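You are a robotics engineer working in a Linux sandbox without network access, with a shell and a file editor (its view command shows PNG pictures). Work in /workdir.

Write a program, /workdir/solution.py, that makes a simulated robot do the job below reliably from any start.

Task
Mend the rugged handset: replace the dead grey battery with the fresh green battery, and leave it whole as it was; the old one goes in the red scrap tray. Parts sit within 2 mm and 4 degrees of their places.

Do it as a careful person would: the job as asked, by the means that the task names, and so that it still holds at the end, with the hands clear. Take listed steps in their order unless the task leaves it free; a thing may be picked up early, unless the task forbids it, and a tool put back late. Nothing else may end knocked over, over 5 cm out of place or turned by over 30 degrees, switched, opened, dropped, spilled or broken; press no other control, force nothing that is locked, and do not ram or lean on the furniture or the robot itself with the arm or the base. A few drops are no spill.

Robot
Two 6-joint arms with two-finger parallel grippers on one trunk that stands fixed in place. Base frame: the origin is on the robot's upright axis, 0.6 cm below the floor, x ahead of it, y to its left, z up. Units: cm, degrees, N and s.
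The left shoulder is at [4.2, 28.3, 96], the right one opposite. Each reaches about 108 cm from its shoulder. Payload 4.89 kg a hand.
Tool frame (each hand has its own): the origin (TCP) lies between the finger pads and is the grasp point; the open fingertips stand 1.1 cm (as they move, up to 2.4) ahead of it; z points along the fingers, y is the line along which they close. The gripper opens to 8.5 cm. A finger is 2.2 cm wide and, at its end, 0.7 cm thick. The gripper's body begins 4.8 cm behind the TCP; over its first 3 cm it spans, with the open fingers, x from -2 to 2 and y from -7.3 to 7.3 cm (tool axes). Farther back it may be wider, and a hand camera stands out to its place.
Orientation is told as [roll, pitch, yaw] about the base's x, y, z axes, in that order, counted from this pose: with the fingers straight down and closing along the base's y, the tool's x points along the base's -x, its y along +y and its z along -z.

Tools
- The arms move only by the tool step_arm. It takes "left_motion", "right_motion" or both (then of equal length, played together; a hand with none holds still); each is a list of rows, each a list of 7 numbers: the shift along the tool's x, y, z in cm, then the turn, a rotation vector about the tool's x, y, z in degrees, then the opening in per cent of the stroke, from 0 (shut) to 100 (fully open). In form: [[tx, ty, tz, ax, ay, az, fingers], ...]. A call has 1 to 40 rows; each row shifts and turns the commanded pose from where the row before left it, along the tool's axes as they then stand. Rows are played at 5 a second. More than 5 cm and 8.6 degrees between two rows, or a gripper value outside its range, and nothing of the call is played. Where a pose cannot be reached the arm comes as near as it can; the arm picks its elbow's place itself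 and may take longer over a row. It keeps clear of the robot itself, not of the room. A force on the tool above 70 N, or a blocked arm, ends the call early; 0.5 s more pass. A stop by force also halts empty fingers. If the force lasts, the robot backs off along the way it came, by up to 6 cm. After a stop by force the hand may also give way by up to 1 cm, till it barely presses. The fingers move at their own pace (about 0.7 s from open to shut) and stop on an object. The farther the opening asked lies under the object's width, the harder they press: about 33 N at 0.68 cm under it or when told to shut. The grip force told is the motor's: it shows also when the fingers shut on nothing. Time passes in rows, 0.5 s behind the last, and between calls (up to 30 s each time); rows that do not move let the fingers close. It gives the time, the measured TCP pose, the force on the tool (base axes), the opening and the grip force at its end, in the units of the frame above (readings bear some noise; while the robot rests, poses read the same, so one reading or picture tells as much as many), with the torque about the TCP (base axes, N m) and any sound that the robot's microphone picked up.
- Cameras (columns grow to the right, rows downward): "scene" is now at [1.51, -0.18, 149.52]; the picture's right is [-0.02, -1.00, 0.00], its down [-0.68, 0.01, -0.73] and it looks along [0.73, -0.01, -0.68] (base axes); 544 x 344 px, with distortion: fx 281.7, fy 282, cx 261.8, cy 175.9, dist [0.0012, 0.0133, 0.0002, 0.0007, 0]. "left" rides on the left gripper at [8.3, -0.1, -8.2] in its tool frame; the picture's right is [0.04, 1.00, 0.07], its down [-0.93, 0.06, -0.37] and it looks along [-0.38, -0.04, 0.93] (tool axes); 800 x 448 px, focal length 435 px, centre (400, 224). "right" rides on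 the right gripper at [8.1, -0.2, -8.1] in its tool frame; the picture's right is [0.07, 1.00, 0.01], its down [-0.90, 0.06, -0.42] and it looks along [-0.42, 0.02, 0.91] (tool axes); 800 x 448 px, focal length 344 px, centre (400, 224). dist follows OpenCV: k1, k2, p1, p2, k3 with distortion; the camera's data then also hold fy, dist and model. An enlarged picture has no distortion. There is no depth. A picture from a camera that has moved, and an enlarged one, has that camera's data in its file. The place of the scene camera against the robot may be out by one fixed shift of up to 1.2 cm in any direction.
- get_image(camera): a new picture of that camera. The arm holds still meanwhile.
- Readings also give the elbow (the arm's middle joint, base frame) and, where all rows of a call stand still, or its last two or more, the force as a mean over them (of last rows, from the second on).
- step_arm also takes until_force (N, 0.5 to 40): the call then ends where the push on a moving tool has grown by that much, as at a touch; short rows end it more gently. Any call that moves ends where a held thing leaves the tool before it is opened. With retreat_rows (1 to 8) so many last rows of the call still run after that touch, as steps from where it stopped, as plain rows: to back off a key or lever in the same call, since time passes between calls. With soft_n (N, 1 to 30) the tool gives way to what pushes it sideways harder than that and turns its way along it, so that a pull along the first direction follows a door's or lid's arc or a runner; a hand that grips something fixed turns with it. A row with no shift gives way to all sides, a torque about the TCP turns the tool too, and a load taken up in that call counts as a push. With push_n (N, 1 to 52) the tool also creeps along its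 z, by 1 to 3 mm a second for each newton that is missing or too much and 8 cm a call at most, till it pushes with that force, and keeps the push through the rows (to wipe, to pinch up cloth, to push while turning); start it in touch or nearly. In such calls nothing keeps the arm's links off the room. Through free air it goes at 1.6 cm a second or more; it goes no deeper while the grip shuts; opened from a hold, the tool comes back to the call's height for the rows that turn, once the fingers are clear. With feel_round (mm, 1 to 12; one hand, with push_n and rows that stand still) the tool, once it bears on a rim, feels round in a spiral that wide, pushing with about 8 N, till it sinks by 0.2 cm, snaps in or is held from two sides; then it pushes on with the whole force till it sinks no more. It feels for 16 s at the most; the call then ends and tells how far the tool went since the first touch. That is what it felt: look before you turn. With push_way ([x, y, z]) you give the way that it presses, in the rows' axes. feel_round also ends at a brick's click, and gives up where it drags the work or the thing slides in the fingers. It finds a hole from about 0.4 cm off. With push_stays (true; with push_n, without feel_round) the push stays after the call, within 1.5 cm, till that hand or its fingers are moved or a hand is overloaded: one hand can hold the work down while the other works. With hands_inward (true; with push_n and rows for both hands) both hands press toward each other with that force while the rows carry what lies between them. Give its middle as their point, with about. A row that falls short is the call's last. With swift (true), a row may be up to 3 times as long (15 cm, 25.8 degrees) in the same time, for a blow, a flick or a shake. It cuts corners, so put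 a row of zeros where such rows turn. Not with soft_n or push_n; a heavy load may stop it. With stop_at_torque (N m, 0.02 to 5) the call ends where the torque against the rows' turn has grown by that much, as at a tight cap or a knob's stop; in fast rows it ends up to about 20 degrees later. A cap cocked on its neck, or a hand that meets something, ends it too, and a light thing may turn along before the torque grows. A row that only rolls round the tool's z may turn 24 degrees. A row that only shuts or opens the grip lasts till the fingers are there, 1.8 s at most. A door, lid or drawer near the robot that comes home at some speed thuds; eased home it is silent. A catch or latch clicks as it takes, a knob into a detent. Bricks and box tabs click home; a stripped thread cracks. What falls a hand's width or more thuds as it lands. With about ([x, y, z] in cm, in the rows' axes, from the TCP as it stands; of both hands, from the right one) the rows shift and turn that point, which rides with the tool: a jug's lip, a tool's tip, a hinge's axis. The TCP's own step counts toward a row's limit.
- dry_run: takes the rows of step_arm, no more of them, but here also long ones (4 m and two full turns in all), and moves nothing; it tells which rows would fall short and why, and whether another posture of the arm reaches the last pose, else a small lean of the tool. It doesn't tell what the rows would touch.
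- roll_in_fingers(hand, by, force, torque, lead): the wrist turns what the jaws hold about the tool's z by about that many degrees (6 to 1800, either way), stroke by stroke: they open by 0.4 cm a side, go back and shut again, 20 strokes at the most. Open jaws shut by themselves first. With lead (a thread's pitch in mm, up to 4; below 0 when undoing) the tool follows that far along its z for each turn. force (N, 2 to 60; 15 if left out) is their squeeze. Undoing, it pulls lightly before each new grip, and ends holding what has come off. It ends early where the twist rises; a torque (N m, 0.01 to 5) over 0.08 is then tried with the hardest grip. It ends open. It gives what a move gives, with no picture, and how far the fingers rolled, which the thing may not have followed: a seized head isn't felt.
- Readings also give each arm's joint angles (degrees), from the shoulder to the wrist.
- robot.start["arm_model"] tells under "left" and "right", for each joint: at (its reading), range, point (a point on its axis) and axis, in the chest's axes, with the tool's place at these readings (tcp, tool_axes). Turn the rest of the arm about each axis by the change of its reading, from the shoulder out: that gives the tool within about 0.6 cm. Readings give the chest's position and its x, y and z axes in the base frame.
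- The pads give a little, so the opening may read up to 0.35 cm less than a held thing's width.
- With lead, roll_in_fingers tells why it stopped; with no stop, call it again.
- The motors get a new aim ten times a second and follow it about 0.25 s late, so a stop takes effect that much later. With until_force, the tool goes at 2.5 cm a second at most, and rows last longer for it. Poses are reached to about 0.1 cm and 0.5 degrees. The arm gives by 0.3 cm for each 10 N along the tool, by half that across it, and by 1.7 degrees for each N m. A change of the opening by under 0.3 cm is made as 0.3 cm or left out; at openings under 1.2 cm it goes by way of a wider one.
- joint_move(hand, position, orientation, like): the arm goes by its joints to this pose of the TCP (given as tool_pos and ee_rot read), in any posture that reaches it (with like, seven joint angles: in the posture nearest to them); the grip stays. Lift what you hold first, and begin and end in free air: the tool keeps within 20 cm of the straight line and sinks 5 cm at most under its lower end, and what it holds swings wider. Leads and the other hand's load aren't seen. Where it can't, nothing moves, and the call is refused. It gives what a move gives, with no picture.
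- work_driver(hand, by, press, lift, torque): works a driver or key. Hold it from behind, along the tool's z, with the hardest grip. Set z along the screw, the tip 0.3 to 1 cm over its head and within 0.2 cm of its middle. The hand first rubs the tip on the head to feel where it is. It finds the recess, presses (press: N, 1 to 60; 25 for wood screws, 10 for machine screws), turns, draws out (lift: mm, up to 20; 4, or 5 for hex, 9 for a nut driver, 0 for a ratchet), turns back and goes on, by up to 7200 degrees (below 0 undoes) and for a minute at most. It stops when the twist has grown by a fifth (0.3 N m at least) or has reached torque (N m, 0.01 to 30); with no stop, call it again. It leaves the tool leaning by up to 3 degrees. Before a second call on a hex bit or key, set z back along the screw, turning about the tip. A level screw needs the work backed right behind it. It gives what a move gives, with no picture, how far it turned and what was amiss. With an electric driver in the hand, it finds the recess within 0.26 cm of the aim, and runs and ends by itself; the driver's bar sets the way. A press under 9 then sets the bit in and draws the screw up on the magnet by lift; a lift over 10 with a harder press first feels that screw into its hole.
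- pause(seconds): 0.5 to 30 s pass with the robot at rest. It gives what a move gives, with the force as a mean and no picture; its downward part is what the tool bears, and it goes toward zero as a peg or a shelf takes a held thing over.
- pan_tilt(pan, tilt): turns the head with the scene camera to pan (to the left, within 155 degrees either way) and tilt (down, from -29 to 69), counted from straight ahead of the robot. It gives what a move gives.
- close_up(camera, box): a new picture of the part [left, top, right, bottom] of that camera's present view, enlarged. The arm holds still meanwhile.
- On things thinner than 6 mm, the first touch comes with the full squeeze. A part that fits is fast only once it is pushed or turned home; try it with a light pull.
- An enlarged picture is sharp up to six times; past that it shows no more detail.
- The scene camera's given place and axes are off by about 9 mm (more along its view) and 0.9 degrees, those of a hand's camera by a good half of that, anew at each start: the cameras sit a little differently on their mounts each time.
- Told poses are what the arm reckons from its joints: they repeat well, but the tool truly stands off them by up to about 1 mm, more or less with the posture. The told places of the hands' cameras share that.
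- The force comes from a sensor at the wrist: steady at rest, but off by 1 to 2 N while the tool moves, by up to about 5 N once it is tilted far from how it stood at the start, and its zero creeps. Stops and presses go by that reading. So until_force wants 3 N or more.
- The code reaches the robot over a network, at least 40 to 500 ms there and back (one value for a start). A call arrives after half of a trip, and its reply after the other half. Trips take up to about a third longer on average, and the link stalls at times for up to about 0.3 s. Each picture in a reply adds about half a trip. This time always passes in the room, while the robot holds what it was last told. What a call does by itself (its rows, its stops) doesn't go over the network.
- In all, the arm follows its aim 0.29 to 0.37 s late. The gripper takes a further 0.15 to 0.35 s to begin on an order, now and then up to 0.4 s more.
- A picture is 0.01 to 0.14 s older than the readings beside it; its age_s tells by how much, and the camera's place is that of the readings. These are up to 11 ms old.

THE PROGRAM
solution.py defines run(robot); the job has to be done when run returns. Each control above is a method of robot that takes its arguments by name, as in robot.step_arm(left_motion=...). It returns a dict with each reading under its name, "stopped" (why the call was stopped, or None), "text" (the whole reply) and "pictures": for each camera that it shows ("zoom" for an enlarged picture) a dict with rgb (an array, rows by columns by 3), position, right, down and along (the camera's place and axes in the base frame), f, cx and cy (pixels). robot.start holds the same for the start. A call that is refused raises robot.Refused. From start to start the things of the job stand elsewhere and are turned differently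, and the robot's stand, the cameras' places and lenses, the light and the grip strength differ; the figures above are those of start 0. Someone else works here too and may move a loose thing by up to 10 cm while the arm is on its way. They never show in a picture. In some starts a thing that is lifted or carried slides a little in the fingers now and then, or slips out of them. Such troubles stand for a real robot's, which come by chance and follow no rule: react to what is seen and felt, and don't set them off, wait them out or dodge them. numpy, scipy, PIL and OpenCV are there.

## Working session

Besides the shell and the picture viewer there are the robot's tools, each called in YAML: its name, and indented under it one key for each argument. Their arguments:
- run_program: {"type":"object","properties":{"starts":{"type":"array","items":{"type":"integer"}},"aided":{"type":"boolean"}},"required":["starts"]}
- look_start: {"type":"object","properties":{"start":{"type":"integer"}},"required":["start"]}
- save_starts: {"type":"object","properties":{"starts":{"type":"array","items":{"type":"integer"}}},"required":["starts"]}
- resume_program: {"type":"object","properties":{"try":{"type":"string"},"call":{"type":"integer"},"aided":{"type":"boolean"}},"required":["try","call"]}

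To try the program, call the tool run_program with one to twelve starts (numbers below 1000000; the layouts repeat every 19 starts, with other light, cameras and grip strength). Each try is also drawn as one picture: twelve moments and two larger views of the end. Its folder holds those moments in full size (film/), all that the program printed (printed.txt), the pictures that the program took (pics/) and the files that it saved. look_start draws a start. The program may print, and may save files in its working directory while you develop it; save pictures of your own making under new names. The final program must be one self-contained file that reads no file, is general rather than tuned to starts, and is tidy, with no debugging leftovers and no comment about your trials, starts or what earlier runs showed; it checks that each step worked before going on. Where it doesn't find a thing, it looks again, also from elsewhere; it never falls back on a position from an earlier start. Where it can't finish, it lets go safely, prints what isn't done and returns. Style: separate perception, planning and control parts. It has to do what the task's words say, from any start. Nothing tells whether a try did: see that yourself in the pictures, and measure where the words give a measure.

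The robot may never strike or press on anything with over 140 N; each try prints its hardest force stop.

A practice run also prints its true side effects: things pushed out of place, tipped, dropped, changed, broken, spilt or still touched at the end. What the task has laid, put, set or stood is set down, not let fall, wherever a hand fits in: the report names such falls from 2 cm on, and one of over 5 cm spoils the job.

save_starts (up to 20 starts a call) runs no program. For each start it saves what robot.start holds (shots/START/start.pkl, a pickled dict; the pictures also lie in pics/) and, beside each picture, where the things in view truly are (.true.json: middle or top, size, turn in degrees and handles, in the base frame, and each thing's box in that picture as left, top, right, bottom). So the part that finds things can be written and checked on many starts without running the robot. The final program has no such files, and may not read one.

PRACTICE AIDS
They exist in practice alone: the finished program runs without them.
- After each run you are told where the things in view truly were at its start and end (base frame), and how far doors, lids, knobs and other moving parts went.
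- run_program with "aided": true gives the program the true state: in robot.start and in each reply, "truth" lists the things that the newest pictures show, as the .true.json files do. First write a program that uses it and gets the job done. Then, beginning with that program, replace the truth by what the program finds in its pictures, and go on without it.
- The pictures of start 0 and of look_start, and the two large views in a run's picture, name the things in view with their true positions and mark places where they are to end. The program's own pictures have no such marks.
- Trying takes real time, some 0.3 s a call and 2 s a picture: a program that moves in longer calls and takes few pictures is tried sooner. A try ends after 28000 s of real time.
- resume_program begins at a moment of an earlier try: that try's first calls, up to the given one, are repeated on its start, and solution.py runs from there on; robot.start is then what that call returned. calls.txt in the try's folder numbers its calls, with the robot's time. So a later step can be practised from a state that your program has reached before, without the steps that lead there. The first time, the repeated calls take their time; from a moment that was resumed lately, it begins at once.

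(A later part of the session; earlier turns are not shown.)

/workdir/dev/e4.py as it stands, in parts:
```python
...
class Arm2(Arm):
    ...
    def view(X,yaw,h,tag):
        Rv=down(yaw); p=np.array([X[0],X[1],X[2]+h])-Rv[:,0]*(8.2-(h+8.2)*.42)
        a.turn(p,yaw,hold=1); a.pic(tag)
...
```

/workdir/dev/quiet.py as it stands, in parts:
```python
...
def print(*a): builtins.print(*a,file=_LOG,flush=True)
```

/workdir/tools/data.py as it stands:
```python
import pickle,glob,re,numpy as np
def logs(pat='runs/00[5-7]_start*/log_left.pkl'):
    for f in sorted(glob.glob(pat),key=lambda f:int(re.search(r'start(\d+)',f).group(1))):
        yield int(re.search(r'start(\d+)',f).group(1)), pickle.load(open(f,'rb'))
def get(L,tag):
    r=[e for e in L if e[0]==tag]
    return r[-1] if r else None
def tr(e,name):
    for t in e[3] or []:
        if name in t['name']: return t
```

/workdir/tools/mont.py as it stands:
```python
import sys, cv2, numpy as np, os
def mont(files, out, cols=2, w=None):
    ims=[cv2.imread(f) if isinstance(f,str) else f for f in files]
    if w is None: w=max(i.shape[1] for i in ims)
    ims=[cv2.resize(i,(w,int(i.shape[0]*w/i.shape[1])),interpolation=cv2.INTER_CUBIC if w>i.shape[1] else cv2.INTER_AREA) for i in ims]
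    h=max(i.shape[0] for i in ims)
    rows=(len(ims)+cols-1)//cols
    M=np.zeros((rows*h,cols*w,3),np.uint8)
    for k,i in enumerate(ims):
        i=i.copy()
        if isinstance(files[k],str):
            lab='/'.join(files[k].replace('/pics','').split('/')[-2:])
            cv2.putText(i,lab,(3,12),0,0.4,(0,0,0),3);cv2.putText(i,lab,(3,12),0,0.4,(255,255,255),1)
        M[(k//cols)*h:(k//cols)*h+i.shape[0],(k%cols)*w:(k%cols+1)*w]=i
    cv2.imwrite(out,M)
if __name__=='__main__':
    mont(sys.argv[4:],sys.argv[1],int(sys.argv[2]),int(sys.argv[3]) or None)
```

View /workdir/tmp/m.png

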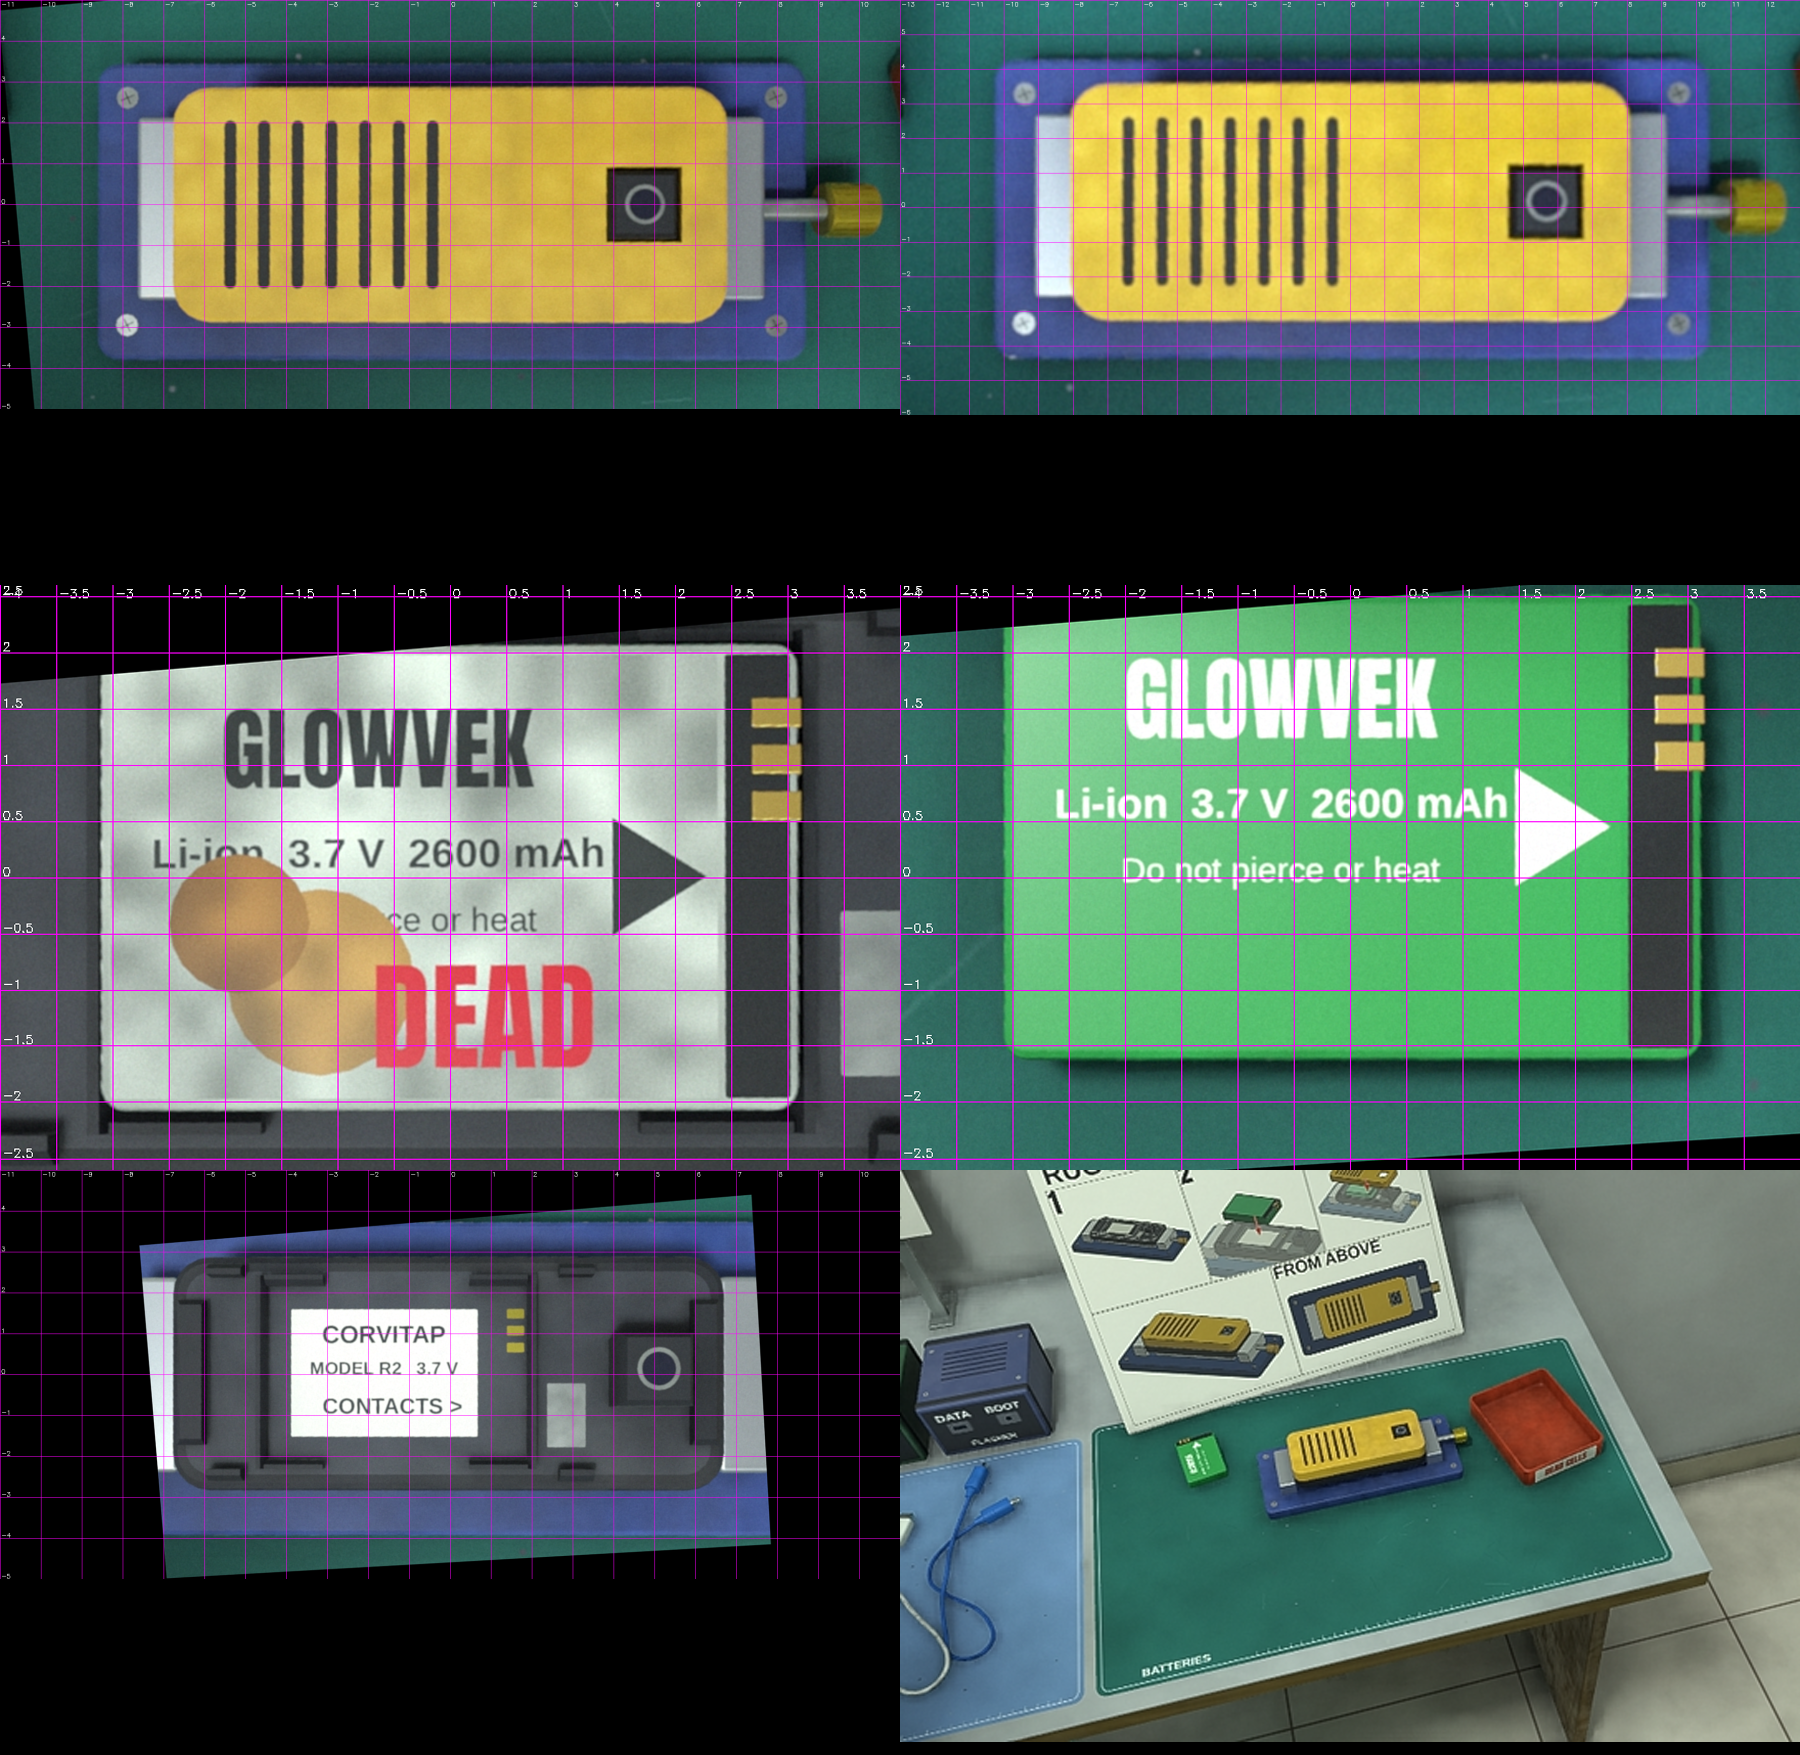

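```bash
cd /workdir; cat > src/00_head.py <<'EOF'
"""Replace the battery of a rugged handset that is clamped in a vice.

The cover is pulled off and laid on the mat, the dead battery is set down in the
scrap tray, the fresh one is laid in the bay, and the cover is snapped on again.

Lengths are in cm, angles in degrees and forces in N. A pose is a 4 x 4 matrix, in
the base frame unless its name says otherwise. A part's frame lies in its middle,
with x toward its window or contacts and z out of its printed face.
"""
from collections import namedtuple
from itertools import product

import cv2
import numpy as np
from scipy.ndimage import gaussian_filter1d
from scipy.optimize import least_squares
from scipy.spatial.transform import Rotation


class Setback(Exception):
    """A step went wrong in a way that a new look and a new try may mend."""


class Stuck(Exception):
    """The job cannot be finished."""


# ======================================================================================
# Geometry
# ======================================================================================

UP = np.array([0.0, 0.0, 1.0])


def rigid(rotation=np.eye(3), place=(0.0, 0.0, 0.0)):
    pose = np.eye(4)
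    pose[:3, :3], pose[:3, 3] = rotation, place
    return pose


def shift(x=0.0, y=0.0, z=0.0):
    return rigid(place=(x, y, z))


def spin(vector):
    """The rotation matrix of a rotation vector."""
    return cv2.Rodrigues(np.radians(np.asarray(vector, float)))[0]


def spin_vector(rotation):
    return Rotation.from_matrix(rotation[:3, :3]).as_rotvec(degrees=True)


def level(place, heading=0.0):
    """A pose with z up and x toward the heading."""
    return rigid(spin(UP * heading), place)


def nudged(pose, step):
    """The pose after a step (shift, then rotation vector) along its own axes."""
    return pose @ rigid(spin(step[3:6]), step[:3])


def raised(pose, height):
    return shift(z=height) @ pose


def turned(pose, vector):
    """The pose turned about its own origin by a rotation vector in base axes."""
    return rigid(spin(vector) @ pose[:3, :3], pose[:3, 3])


def inverse(pose):
    back = pose[:3, :3].T
    return rigid(back, -back @ pose[:3, 3])


def mapped(pose, points):
    return np.asarray(points, float) @ pose[:3, :3].T + pose[:3, 3]


def unit(vectors):
    return vectors / (np.linalg.norm(vectors, axis=-1, keepdims=True) + 1e-12)


def wrapped(angle):
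    return (angle + 180.0) % 360.0 - 180.0


def heading_of(pose):
    return np.degrees(np.arctan2(pose[1, 0], pose[0, 0]))


def angle_between(a, b):
    return np.degrees(np.arctan2(np.linalg.norm(np.cross(a, b)), np.dot(a, b)))


def swing(a, b):
    """The shortest rotation vector that turns direction a into b."""
    return unit(np.cross(a, b)) * angle_between(a, b)


def tilt_of(pose):
    return angle_between(pose[:3, 2], UP)


def apart(a, b):
    """The distance and the angle between two poses."""
    between = inverse(a) @ b
    return np.linalg.norm(between[:3, 3]), np.linalg.norm(spin_vector(between))


def near(a, b, distance, angle):
    gap, turn = apart(a, b)
    return gap <= distance and turn <= angle


class Box(namedtuple("Box", "pose size")):
    def corners(self):
        return mapped(self.pose, np.array(list(product((-0.5, 0.5), repeat=3))) * self.size)

    def distances(self, points):
        """Signed distances of points from the box; below zero inside it."""
        over = np.abs(mapped(inverse(self.pose), points)) - np.asarray(self.size) / 2
        return np.linalg.norm(np.maximum(over, 0), axis=-1) + np.minimum(over.max(axis=-1), 0)


EOF
cat > src/10_parts.py <<'EOF'
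# ======================================================================================
# The parts, at their nominal size
# ======================================================================================

Mark = namedtuple("Mark", "outline colour crisp")
Edges = namedtuple("Edges", "points tangents outward contrast weight")


def oblong(x0, x1, y0, y1, radius=0.0):
    """The outline of a rectangle with rounded corners, anticlockwise."""
    centres = [(x1 - radius, y1 - radius), (x0 + radius, y1 - radius),
               (x0 + radius, y0 + radius), (x1 - radius, y0 + radius)]
    arc = np.linspace(0, np.pi / 2, 7 if radius else 1)
    return np.array([(x + radius * np.cos(a), y + radius * np.sin(a))
                     for k, (x, y) in enumerate(centres) for a in arc + k * np.pi / 2])


def disc(x, y, radius):
    return oblong(x - radius, x + radius, y - radius, y + radius, radius)


def walk(outline, spacing):
    """Evenly spaced points of an outline, clear of its corners, and their tangents."""
    loop = np.vstack([outline, outline[:1]])
    run = np.r_[0, np.cumsum(np.linalg.norm(np.diff(loop, axis=0), axis=1) + 1e-9)]
    stations = np.arange(spacing / 2, run[-1], spacing)
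    before, points, after = (
        np.column_stack([np.interp((stations + d) % run[-1], run, side) for side in loop.T])
        for d in (-0.05, 0.0, 0.05))
    smooth = np.linalg.norm(after - before, axis=1) > 0.0975
    return points[smooth], unit(after - before)[smooth]


class Part:
    """A slab with rounded corners and marks on its top face."""

    def __init__(self, name, size, corner, colour, marks, scale):
        self.name = name
        self.size = np.array(size) * scale
        self.length, self.width, self.height = self.size
        self.colour = np.array(colour, float)
        self.marks = [m._replace(outline=np.float32(m.outline) * scale) for m in marks]
        self.outline = oblong(-self.length / 2, self.length / 2,
                              -self.width / 2, self.width / 2, corner * scale)
        self.rim = self._edges(*walk(self.outline, self.length / 36), (0, 0, 0), 0.6)
        self.print = Edges(*map(np.concatenate, zip(
            *(self._mark_edges(mark) for mark in self.marks if mark.crisp))))

    def colour_at(self, point):
        for mark in reversed(self.marks):
            if cv2.pointPolygonTest(np.float32(mark.outline), tuple(point), False) >= 0:
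                return mark.colour
        return self.colour

    def _edges(self, points, tangents, contrast, weight):
        count = len(points)
        tangents = np.c_[tangents, np.zeros(count)]
        return Edges(np.c_[points, np.full(count, self.height / 2)], tangents,
                     np.cross(tangents, UP), np.broadcast_to(contrast, (count, 3)),
                     np.full(count, weight))

    def _mark_edges(self, mark):
        points, tangents = walk(mark.outline, self.length / 55)
        outward = tangents[:, ::-1] * (1, -1)
        inside, outside = (np.array([self.colour_at(p) for p in points + d * outward], float)
                           for d in (-0.03, 0.03))
        shown = (inside == mark.colour).all(axis=1) & (inside != outside).any(axis=1)
        shown &= (np.abs(points) < self.size[:2] / 2 - 0.05).all(axis=1)
        return self._edges(points[shown], tangents[shown], unit(outside - inside)[shown], 1.0)

    def drawing(self, density):
        """The top face at so many pixels a cm; columns run along x and rows along y."""
        fine = 8
        shape = 2 * np.round((self.size[:2] / 2 - 0.15) * density - 0.5).astype(int) + 1
        canvas = np.full((shape[1] * fine, shape[0] * fine, 3), self.colour, np.float32)
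        for mark in self.marks:
            pixels = (mark.outline * density + shape / 2) * fine - 0.5
            cv2.fillPoly(canvas, [np.round(pixels).astype(np.int32)], mark.colour)
        small = cv2.resize(canvas, tuple(shape), interpolation=cv2.INTER_AREA)
        return cv2.GaussianBlur(small, (0, 0), 0.6)


def make_cover(scale):
    dark = (45, 45, 45)
    marks = [Mark(oblong(x - 0.14, x + 0.14, -2.0, 2.0, 0.13), dark, True)
             for x in np.linspace(-5.2, -0.4, 7)]
    marks.append(Mark(oblong(3.7, 5.5, -0.9, 0.9), dark, True))
    return Part("cover", (13.2, 5.6, 1.2), 1.1, (205, 155, 35), marks, scale)


def make_battery(name, body, ink, blemishes, scale):
    def lettering(share, *bounds):
        return Mark(oblong(*bounds), tuple(np.add(body, share * np.subtract(ink, body))), False)

    marks = [lettering(0.65, -1.95, 0.71, 0.77, 1.45), lettering(0.4, -2.55, 1.32, 0.08, 0.33),
             lettering(0.25, -1.97, 0.74, -0.47, -0.27), *blemishes,
             Mark([(1.4, 0.5), (1.4, -0.5), (2.2, 0.0)], ink, True),
             Mark(oblong(2.36, 2.92, -1.9, 1.9), (40, 40, 42), True)]
    marks += [Mark(oblong(2.59, 3.0, y - 0.13, y + 0.13), (165, 130, 55), True)
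              for y in (0.6, 1.0, 1.4)]
    return Part(name, (6.0, 4.0, 0.95), 0.2, body, marks, scale)


def make_fresh_battery(scale):
    return make_battery("fresh battery", (50, 140, 70), (220, 220, 220), [], scale)


def make_dead_battery(scale):
    stain = (150, 105, 55)
    blemishes = [Mark(disc(-1.1, -0.9, 0.8), stain, True), Mark(disc(-1.8, -0.4, 0.6), stain, True),
                 Mark(oblong(-0.64, 1.22, -1.63, -0.75), (165, 75, 70), False)]
    return make_battery("dead battery", (140, 140, 140), (45, 45, 45), blemishes, scale)


# In the frame of the fitted cover: the middle of the battery, the height of the mat, and the
# vice with the open handset as blocks (x from, x to, half width, top).
BAY_MIDDLE = (-1.2, 0.0, -0.125)
MAT_LEVEL = -3.8
VICE_BLOCKS = [(-10.2, 10.2, 4.2, -2.8), (-8.4, 8.4, 2.4, -0.8), (8.4, 11.6, 0.8, -0.8),
               (-6.6, 6.6, 2.8, -0.6), (3.8, 5.4, 0.8, 0.6), (-6.3, -3.0, 2.5, -0.3),
               (0.5, 6.3, 2.5, -0.3)]
TRAY_HEIGHT, TRAY_FLOOR, TRAY_WALL = 2.5, 0.35, 0.35


EOF
cat > src/20_perception.py <<'EOF'
# ======================================================================================
# Perception
# ======================================================================================

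Fit = namedtuple("Fit", "pose support")
Sighted = namedtuple("Sighted", "points pixels normals weight offsets found share")

# How far a fit may stray from its guess: along the part's x, y, z and about them.
ANY_POSE = (3.0, 3.0, 3.0, 30.0, 30.0, 30.0)
LEVEL_POSE = (3.0, 3.0, 3.0, 1e-4, 1e-4, 30.0)
RESTING_POSE = (3.0, 3.0, 1e-5, 1e-4, 1e-4, 30.0)


def camera_pose(picture):
    axes = np.column_stack([picture[axis] for axis in ("right", "down", "along")])
    return rigid(Rotation.from_matrix(axes).as_matrix(), picture["position"])


class View:
    """A picture with the pose of its camera."""

    def __init__(self, picture, pose):
        self.rgb = np.float32(picture["rgb"])
        self.shape = np.array(self.rgb.shape[1::-1])
        self.focal = picture["f"]
        self.centre = np.array([picture["cx"], picture["cy"]])
        self.pose = pose

    def project(self, points):
        local = mapped(inverse(self.pose), points)
        return self.centre + self.focal * local[..., :2] / np.maximum(local[..., 2:], 0.1)

    def shows(self, pixels, border=0.0):
        return ((pixels >= border) & (pixels <= self.shape - 1 - border)).all(axis=-1)

    def density(self, point):
        """Pixels a cm at that point."""
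        return self.focal / max((point - self.pose[:3, 3]) @ self.pose[:3, 2], 1.0)

    def at_height(self, pixels, height):
        """Where the pixels' rays meet a level plane."""
        flat = (np.asarray(pixels, float) - self.centre) / self.focal
        rays = flat @ self.pose[:3, :2].T + self.pose[:3, 2]
        return self.pose[:3, 3] + rays * (height - self.pose[2, 3]) / np.minimum(rays[..., 2:], -0.05)

    def flattened(self, image, plane, half, density):
        """The image as it lies on a plane's x and y, `half` pixels to each side of its origin."""
        local = inverse(self.pose) @ plane @ shift(-half / density, -half / density)
        lens = np.array([[self.focal, 0, self.centre[0]], [0, self.focal, self.centre[1]], [0, 0, 1]])
        warp = lens @ (local[:3, [0, 1, 3]] / (density, density, 1))
        return cv2.warpPerspective(image, warp, (2 * half + 1, 2 * half + 1),
                                   flags=cv2.INTER_LINEAR | cv2.WARP_INVERSE_MAP)


def tint(rgb):
    """Colour without brightness."""
    return (rgb + 4) / (rgb.sum(axis=-1, keepdims=True) + 12)


def match_print(view, part, plane, radius, count=1):
    """The likeliest poses of a part that lies in a plane, by its print: [(score, pose), ...]."""
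    density = 30 / part.length if part.length < 9 else 52 / part.length
    face = plane @ shift(z=part.height / 2)
    drawing = part.drawing(density)
    rows, columns = drawing.shape[:2]
    wanted = tint(drawing.mean(axis=(0, 1)))
    blurred = cv2.GaussianBlur(view.rgb, (0, 0), max(0.3, 0.4 * view.density(face[:3, 3]) / density))
    half = int((radius + part.length / 2) * density) + 1
    found = []
    for heading in np.arange(0, 360, 60 / part.length):
        turn = level((0, 0, 0), heading)
        flat = view.flattened(blurred, face @ turn, half, density)
        mean = cv2.blur(flat, (columns, rows))[rows // 2:-(rows // 2), columns // 2:-(columns // 2)]
        score = cv2.matchTemplate(flat, drawing, cv2.TM_CCOEFF_NORMED)
        score -= np.maximum(np.abs(tint(mean) - wanted).sum(axis=2) - 0.2, 0)
        score[mean.sum(axis=2) < 20] = 0
        for _ in range(count):
            _, best, _, (u, v) = cv2.minMaxLoc(score)
            place = (np.array([u + columns // 2, v + rows // 2]) - half) / density
            found.append((best, plane @ turn @ shift(*place)))
            cv2.circle(score, (u, v), rows // 2, 0, -1)
    kept = []
    for score, pose in sorted(found, key=lambda item: -item[0]):
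        if len(kept) < count and not any(near(pose, other, 2.0, 30) for _, other in kept):
            kept.append((score, pose))
    return kept


def visible_edges(part, eye):
    """The part's silhouette and print, as seen from a point of its own frame."""
    rim = part.rim
    facing = np.einsum("ij,ij->i", eye - rim.points, rim.outward) > 0
    sides = []
    for side in (1, -1):
        chosen = facing != (side * eye[2] > part.height / 2)
        ring = rim._replace(points=rim.points * (1, 1, side * (1 - 0.12 / part.height)))
        sides.append([field[chosen] for field in ring])
    if unit(eye)[2] > 0.25:
        sides.append(part.print)
    return Edges(*map(np.concatenate, zip(*sides)))


def find_edges(view, part, pose, reach):
    """Search the picture across each edge of the part, up to `reach` to either side."""
    edges = visible_edges(part, mapped(inverse(pose), view.pose[:3, 3]))
    density = view.density(pose[:3, 3])
    span = max(reach * density, 2.0)
    shown = view.shows(view.project(mapped(pose, edges.points)), span + 2)
    if shown.sum() < 20:
        return None
    edges = Edges(*(field[shown] for field in edges))
    pixels, ahead, outside = (view.project(mapped(pose, edges.points + 0.01 * way))
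                              for way in (0, edges.tangents, edges.outward))
    along = unit(ahead - pixels)
    normals = along[:, ::-1] * (1, -1)
    normals *= np.where(np.einsum("ij,ij->i", normals, outside - pixels) < 0, -1, 1)[:, None]

    steps = np.arange(-np.ceil(span) - 3, np.ceil(span) + 3.1, 0.5)
    lanes = np.linspace(-1, 1, 3) * max(1.0, 0.03 * density)
    grid = pixels[:, None] + normals[:, None] * steps[:, None]
    profile = np.mean([cv2.remap(view.rgb, np.float32(grid + along[:, None] * lane), None,
                                 cv2.INTER_LINEAR, borderMode=cv2.BORDER_REPLICATE)
                       for lane in lanes], axis=0)
    slope = 2 * gaussian_filter1d(profile, 1.8, axis=1, order=1, mode="nearest")
    response = np.where(edges.contrast.any(axis=1)[:, None],
                        np.einsum("ijk,ik->ij", slope, edges.contrast), np.linalg.norm(slope, axis=2))
    floor = 1.2 + 0.012 * np.linalg.norm(profile, axis=2)
    peaks = (response >= np.roll(response, 1, 1)) & (response > np.roll(response, -1, 1))
    peaks &= (response > floor) & (np.abs(steps) <= span)
    merit = np.where(peaks, np.sqrt(np.abs(response)) * np.exp(-0.7 * (steps / span) ** 2), 0)
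    best = np.clip(merit.argmax(axis=1), 1, len(steps) - 2)
    low, top, high = (response[np.arange(len(best)), best + d] for d in (-1, 0, 1))
    offsets = steps[best] + 0.25 * np.clip((high - low) / (2 * top - low - high + 1e-6), -1, 1)
    found = peaks.any(axis=1)
    return Sighted(edges.points, pixels + normals * offsets[:, None], normals / density,
                   edges.weight * found, offsets / density, found, shown.mean())


def misfit(view, sighted, pose, growth=1.0):
    """How far the part's edges lie from those found in the picture."""
    pixels = view.project(mapped(pose, sighted.points * growth))
    return np.einsum("ij,ij->i", pixels - sighted.pixels, sighted.normals)


def solve(errors, start, weight, spread, leeway):
    """Robust Gauss-Newton steps on `errors`, with a pull toward zero set by `leeway`."""
    state = np.array(start, float)
    for _ in range(4):
        error = errors(state)
        slopes = np.column_stack([(errors(state + step) - error) / 1e-4
                                  for step in np.eye(len(state)) * 1e-4])
        trust = weight / (1 + (error / spread) ** 2) / 0.1 ** 2
        pull = 1 / np.square(leeway)
        state -= np.linalg.solve(slopes.T * trust @ slopes + np.diag(pull),
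                                 slopes.T * trust @ error + pull * state)
    return state


def refine(views, part, guess, leeway, reaches=(0.3, 0.2, 0.12, 0.07)):
    """Draw a guessed pose onto the edges in the views; support is the share that lie on one."""
    step = np.zeros(6)
    for reach in reaches:
        pairs = [(view, find_edges(view, part, nudged(guess, step), reach)) for view in views]
        pairs = [(view, sighted) for view, sighted in pairs if sighted]
        if not pairs:
            return Fit(guess, 0.0)

        def errors(state):
            return np.concatenate([misfit(*pair, nudged(guess, state)) for pair in pairs])

        step = solve(errors, step, np.concatenate([s.weight for _, s in pairs]), reach / 4, leeway)
    pose = nudged(guess, step)
    shares = [np.mean(sighted.found & (np.abs(misfit(view, sighted, pose))
                                       < max(0.03, 0.7 / view.density(pose[:3, 3]))))
              * min(1.0, 2 * sighted.share) for view, sighted in pairs]
    return Fit(pose, float(np.mean(shares)))


def best_fit(fits):
    return max(fits, key=lambda fit: fit.support, default=Fit(np.eye(4), 0.0))


def calibrate(views, part, poses):
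    """From one hand's views of a level part, each with the pose that it shows there:
    the correction of the camera's mount, the part's true pose, and its size against the model."""
    pairs = [(view, find_edges(view, part, pose, 0.07)) for view, pose in zip(views, poses)]
    guess = level(poses[-1][:3, 3], heading_of(poses[-1]))

    def errors(state):
        undo, pose = inverse(nudged(np.eye(4), state[:6])), nudged(guess, state[6:12])
        return np.concatenate([misfit(view, sighted, view.pose @ undo @ inverse(view.pose) @ pose,
                                      1 + state[12]) for view, sighted in pairs])

    leeway = (0.2, 0.2, 0.2, 0.2, 0.2, 0.2, *LEVEL_POSE, 0.1)
    weight = np.concatenate([sighted.weight for _, sighted in pairs])
    state = np.zeros(13)
    for spread in (5.0, 0.3, 0.05):
        state = solve(errors, state, weight, spread, leeway)
    return nudged(np.eye(4), state[:6]), nudged(guess, state[6:12]), 1 + state[12]


EOF
cat > tools/load.py <<'EOF'
import glob,sys,time
sys.path.insert(0,'/workdir/tools')
from data import *
from mont import mont
for _f in sorted(glob.glob('/workdir/src/*.py')): exec(compile(open(_f).read(),_f,'exec'))
np.set_printoptions(precision=2,suppress=True,linewidth=170)
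def V(e,corr=np.eye(4)): return View(e[2],camera_pose(e[2])@corr)
def TP(t): return level(t['centre'],t['yaw'])
def overlay(view,part,pose,crop=True):
    im=view.rgb[:,:,::-1].astype('u1').copy()
    e=visible_edges(part,mapped(inverse(pose),view.pose[:3,3])); px=view.project(mapped(pose,e.points))
    k=2; im=cv2.resize(im,None,fx=k,fy=k)
    for p in px: cv2.circle(im,tuple(int(v) for v in (p+.5)*k),1,(255,0,255),-1)
    if crop:
        c=((px.max(0)+px.min(0))/2*k).astype(int); h=int((px.max(0)-px.min(0)).max()*k*.7)
        im=cv2.getRectSubPix(im,(2*h,2*h),tuple(map(float,np.clip(c,0,view.shape*k-1))))
    return im
EOF
cat > tools/t1.py <<'EOF'
exec(open('tools/load.py').read())
out={}
for n,L in logs():
    t0=time.time()
    c=tr(get(L,'v4'),'cover'); T=TP(c); cov=make_cover(1.0)
    views=[V(get(L,t)) for t in ('v0','v1','v2','v3','v4')]
    poses=[];sup=[]
    g=level(T[:3,3]+[1,-1,0.5])
    for v in views:
        cand=[m for dz in (-1.5,0,1.5) for m in match_print(v,cov,raised(g,dz),3)]
        sc,p=max(cand,key=lambda m:m[0])
        f=refine([v],cov,p,ANY_POSE); poses.append(f.pose); sup.append((round(sc,2),round(f.support,2)))
    corr,pose,s=calibrate(views,cov,poses)
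    top=get(L,'touch')[1]['left_tool_pos'][2]-2.4
    dz=top-.6*s-pose[2,3]
    corr=inverse(views[-1].pose)@shift(z=dz)@views[-1].pose@corr; pose=raised(pose,dz)
    w=get(L,'cg')[1]['left_gripper_width']
    print(n,sup,'corr',corr[:3,3],spin_vector(corr),'err',pose[:3,3]-T[:3,3],'%.1f'%wrapped(heading_of(pose)-c['yaw']),'s %.3f %.3f %.3f'%(s,c['size'][0]/13.2,w/5.6),'%.1fs'%(time.time()-t0))
    out[n]=(corr,pose,s)
pickle.dump(out,open('tmp/cal.pkl','wb'))
EOF
python3 tools/t1.py
```

```text
0 [(0.74, 0.93), (0.67, 0.91), (0.66, 0.88), (0.8, 0.92), (0.57, 0.87)] corr [-0.34 -0.23  0.89] [ 0.15 -0.11  0.  ] err [-0.02 -0.08  0.02] 0.7 s 0.928 0.924 0.923 1.9s
2 [(0.8, 0.96), (0.72, 0.97), (0.76, 0.97), (0.77, 0.97), (0.7, 0.97)] corr [-0.1   0.28 -0.9 ] [-0.17  0.12 -0.07] err [-0.02  0.07 -0.08] 0.1 s 1.045 1.045 1.043 1.8s
3 [(0.85, 0.95), (0.6, 0.96), (0.62, 0.93), (0.77, 0.96), (0.5, 0.58)] corr [-0.52 -0.03  0.98] [ 0.27  0.1  -0.05] err [0.06 0.07 0.  ] 0.1 s 1.044 1.038 1.038 1.7s
4 [(0.78, 0.95), (0.71, 0.96), (0.72, 0.93), (0.82, 0.98), (0.64, 0.95)] corr [-0.34 -0.13 -0.05] [-0.3  -0.43  0.04] err [0.01 0.01 0.03] -0.3 s 0.986 0.985 0.986 1.9s
5 [(0.87, 0.94), (0.79, 0.92), (0.74, 0.79), (0.79, 0.91), (0.73, 0.92)] corr [-0.61 -0.55  0.06] [0.02 0.24 0.  ] err [-0.05  0.04  0.  ] -0.6 s 1.060 1.061 1.064 1.8s
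6 [(0.87, 0.94), (0.7, 0.91), (0.69, 0.89), (0.82, 0.91), (0.5, 0.9)] corr [-0.02 -0.49  0.57] [-0.29  0.43 -0.03] err [ 0.01  0.05 -0.06] 0.2 s 1.010 1.008 1.012 1.8s
7 [(0.8, 0.94), (0.71, 0.95), (0.77, 0.92), (0.73, 0.95), (0.45, 0.93)] corr [ 0.19 -0.49  0.  ] [-0.4   0.51  0.03] err [0.03 0.06 0.  ] 0.7 s 0.999 1.000 1.007 1.9s
8 [(0.82, 0.96), (0.74, 0.97), (0.76, 0.97), (0.8, 0.98), (0.61, 0.96)] corr [-0.25 -0.15  0.01] [ 0.27  0.21 -0.05] err [-0.01  0.03 -0.08] -0.4 s 0.978 0.977 0.980 1.8s
9 [(0.9, 0.93), (0.59, 0.93), (0.59, 0.9), (0.84, 0.91), (0.5, 0.58)] corr [ 0.11 -0.05  0.28] [ 0.35  0.4  -0.02] err [-0.06 -0.01 -0.08] 0.2 s 0.976 0.970 0.971 1.8s
10 [(0.78, 0.96), (0.73, 0.96), (0.74, 0.93), (0.77, 0.98), (0.59, 0.93)] corr [ 0.13  0.01 -0.27] [-0.22 -0.26  0.03] err [-0.03 -0.03  0.03] 0.9 s 0.963 0.962 0.964 1.9s
11 [(0.63, 0.93), (0.59, 0.9), (0.67, 0.89), (0.52, 0.9), (0.63, 0.48)] corr [ 0.46  0.13 -0.23] [-0.12  0.08  0.04] err [0.01 0.03 0.  ] 0.3 s 1.064 1.053 1.057 1.8s
12 [(0.81, 0.95), (0.65, 0.96), (0.74, 0.93), (0.74, 0.97), (0.54, 0.95)] corr [ 0.1  -0.43  0.27] [ 0.09  0.59 -0.09] err [-0.05  0.04 -0.09] -0.3 s 0.996 0.992 1.002 1.8s
13 [(0.85, 0.95), (0.77, 0.96), (0.74, 0.96), (0.86, 0.98), (0.54, 0.94)] corr [ 0.48  0.04 -0.49] [-0.29 -0.04 -0.07] err [ 0.   -0.06 -0.04] 0.4 s 0.991 0.992 0.996 1.8s
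14 [(0.75, 0.95), (0.59, 0.97), (0.6, 0.93), (0.69, 0.97), (0.56, 0.92)] corr [ 0.12 -0.07 -0.57] [ 0.45  0.09 -0.01] err [ 0.03  0.   -0.01] -0.3 s 1.002 1.000 0.998 1.8s
```

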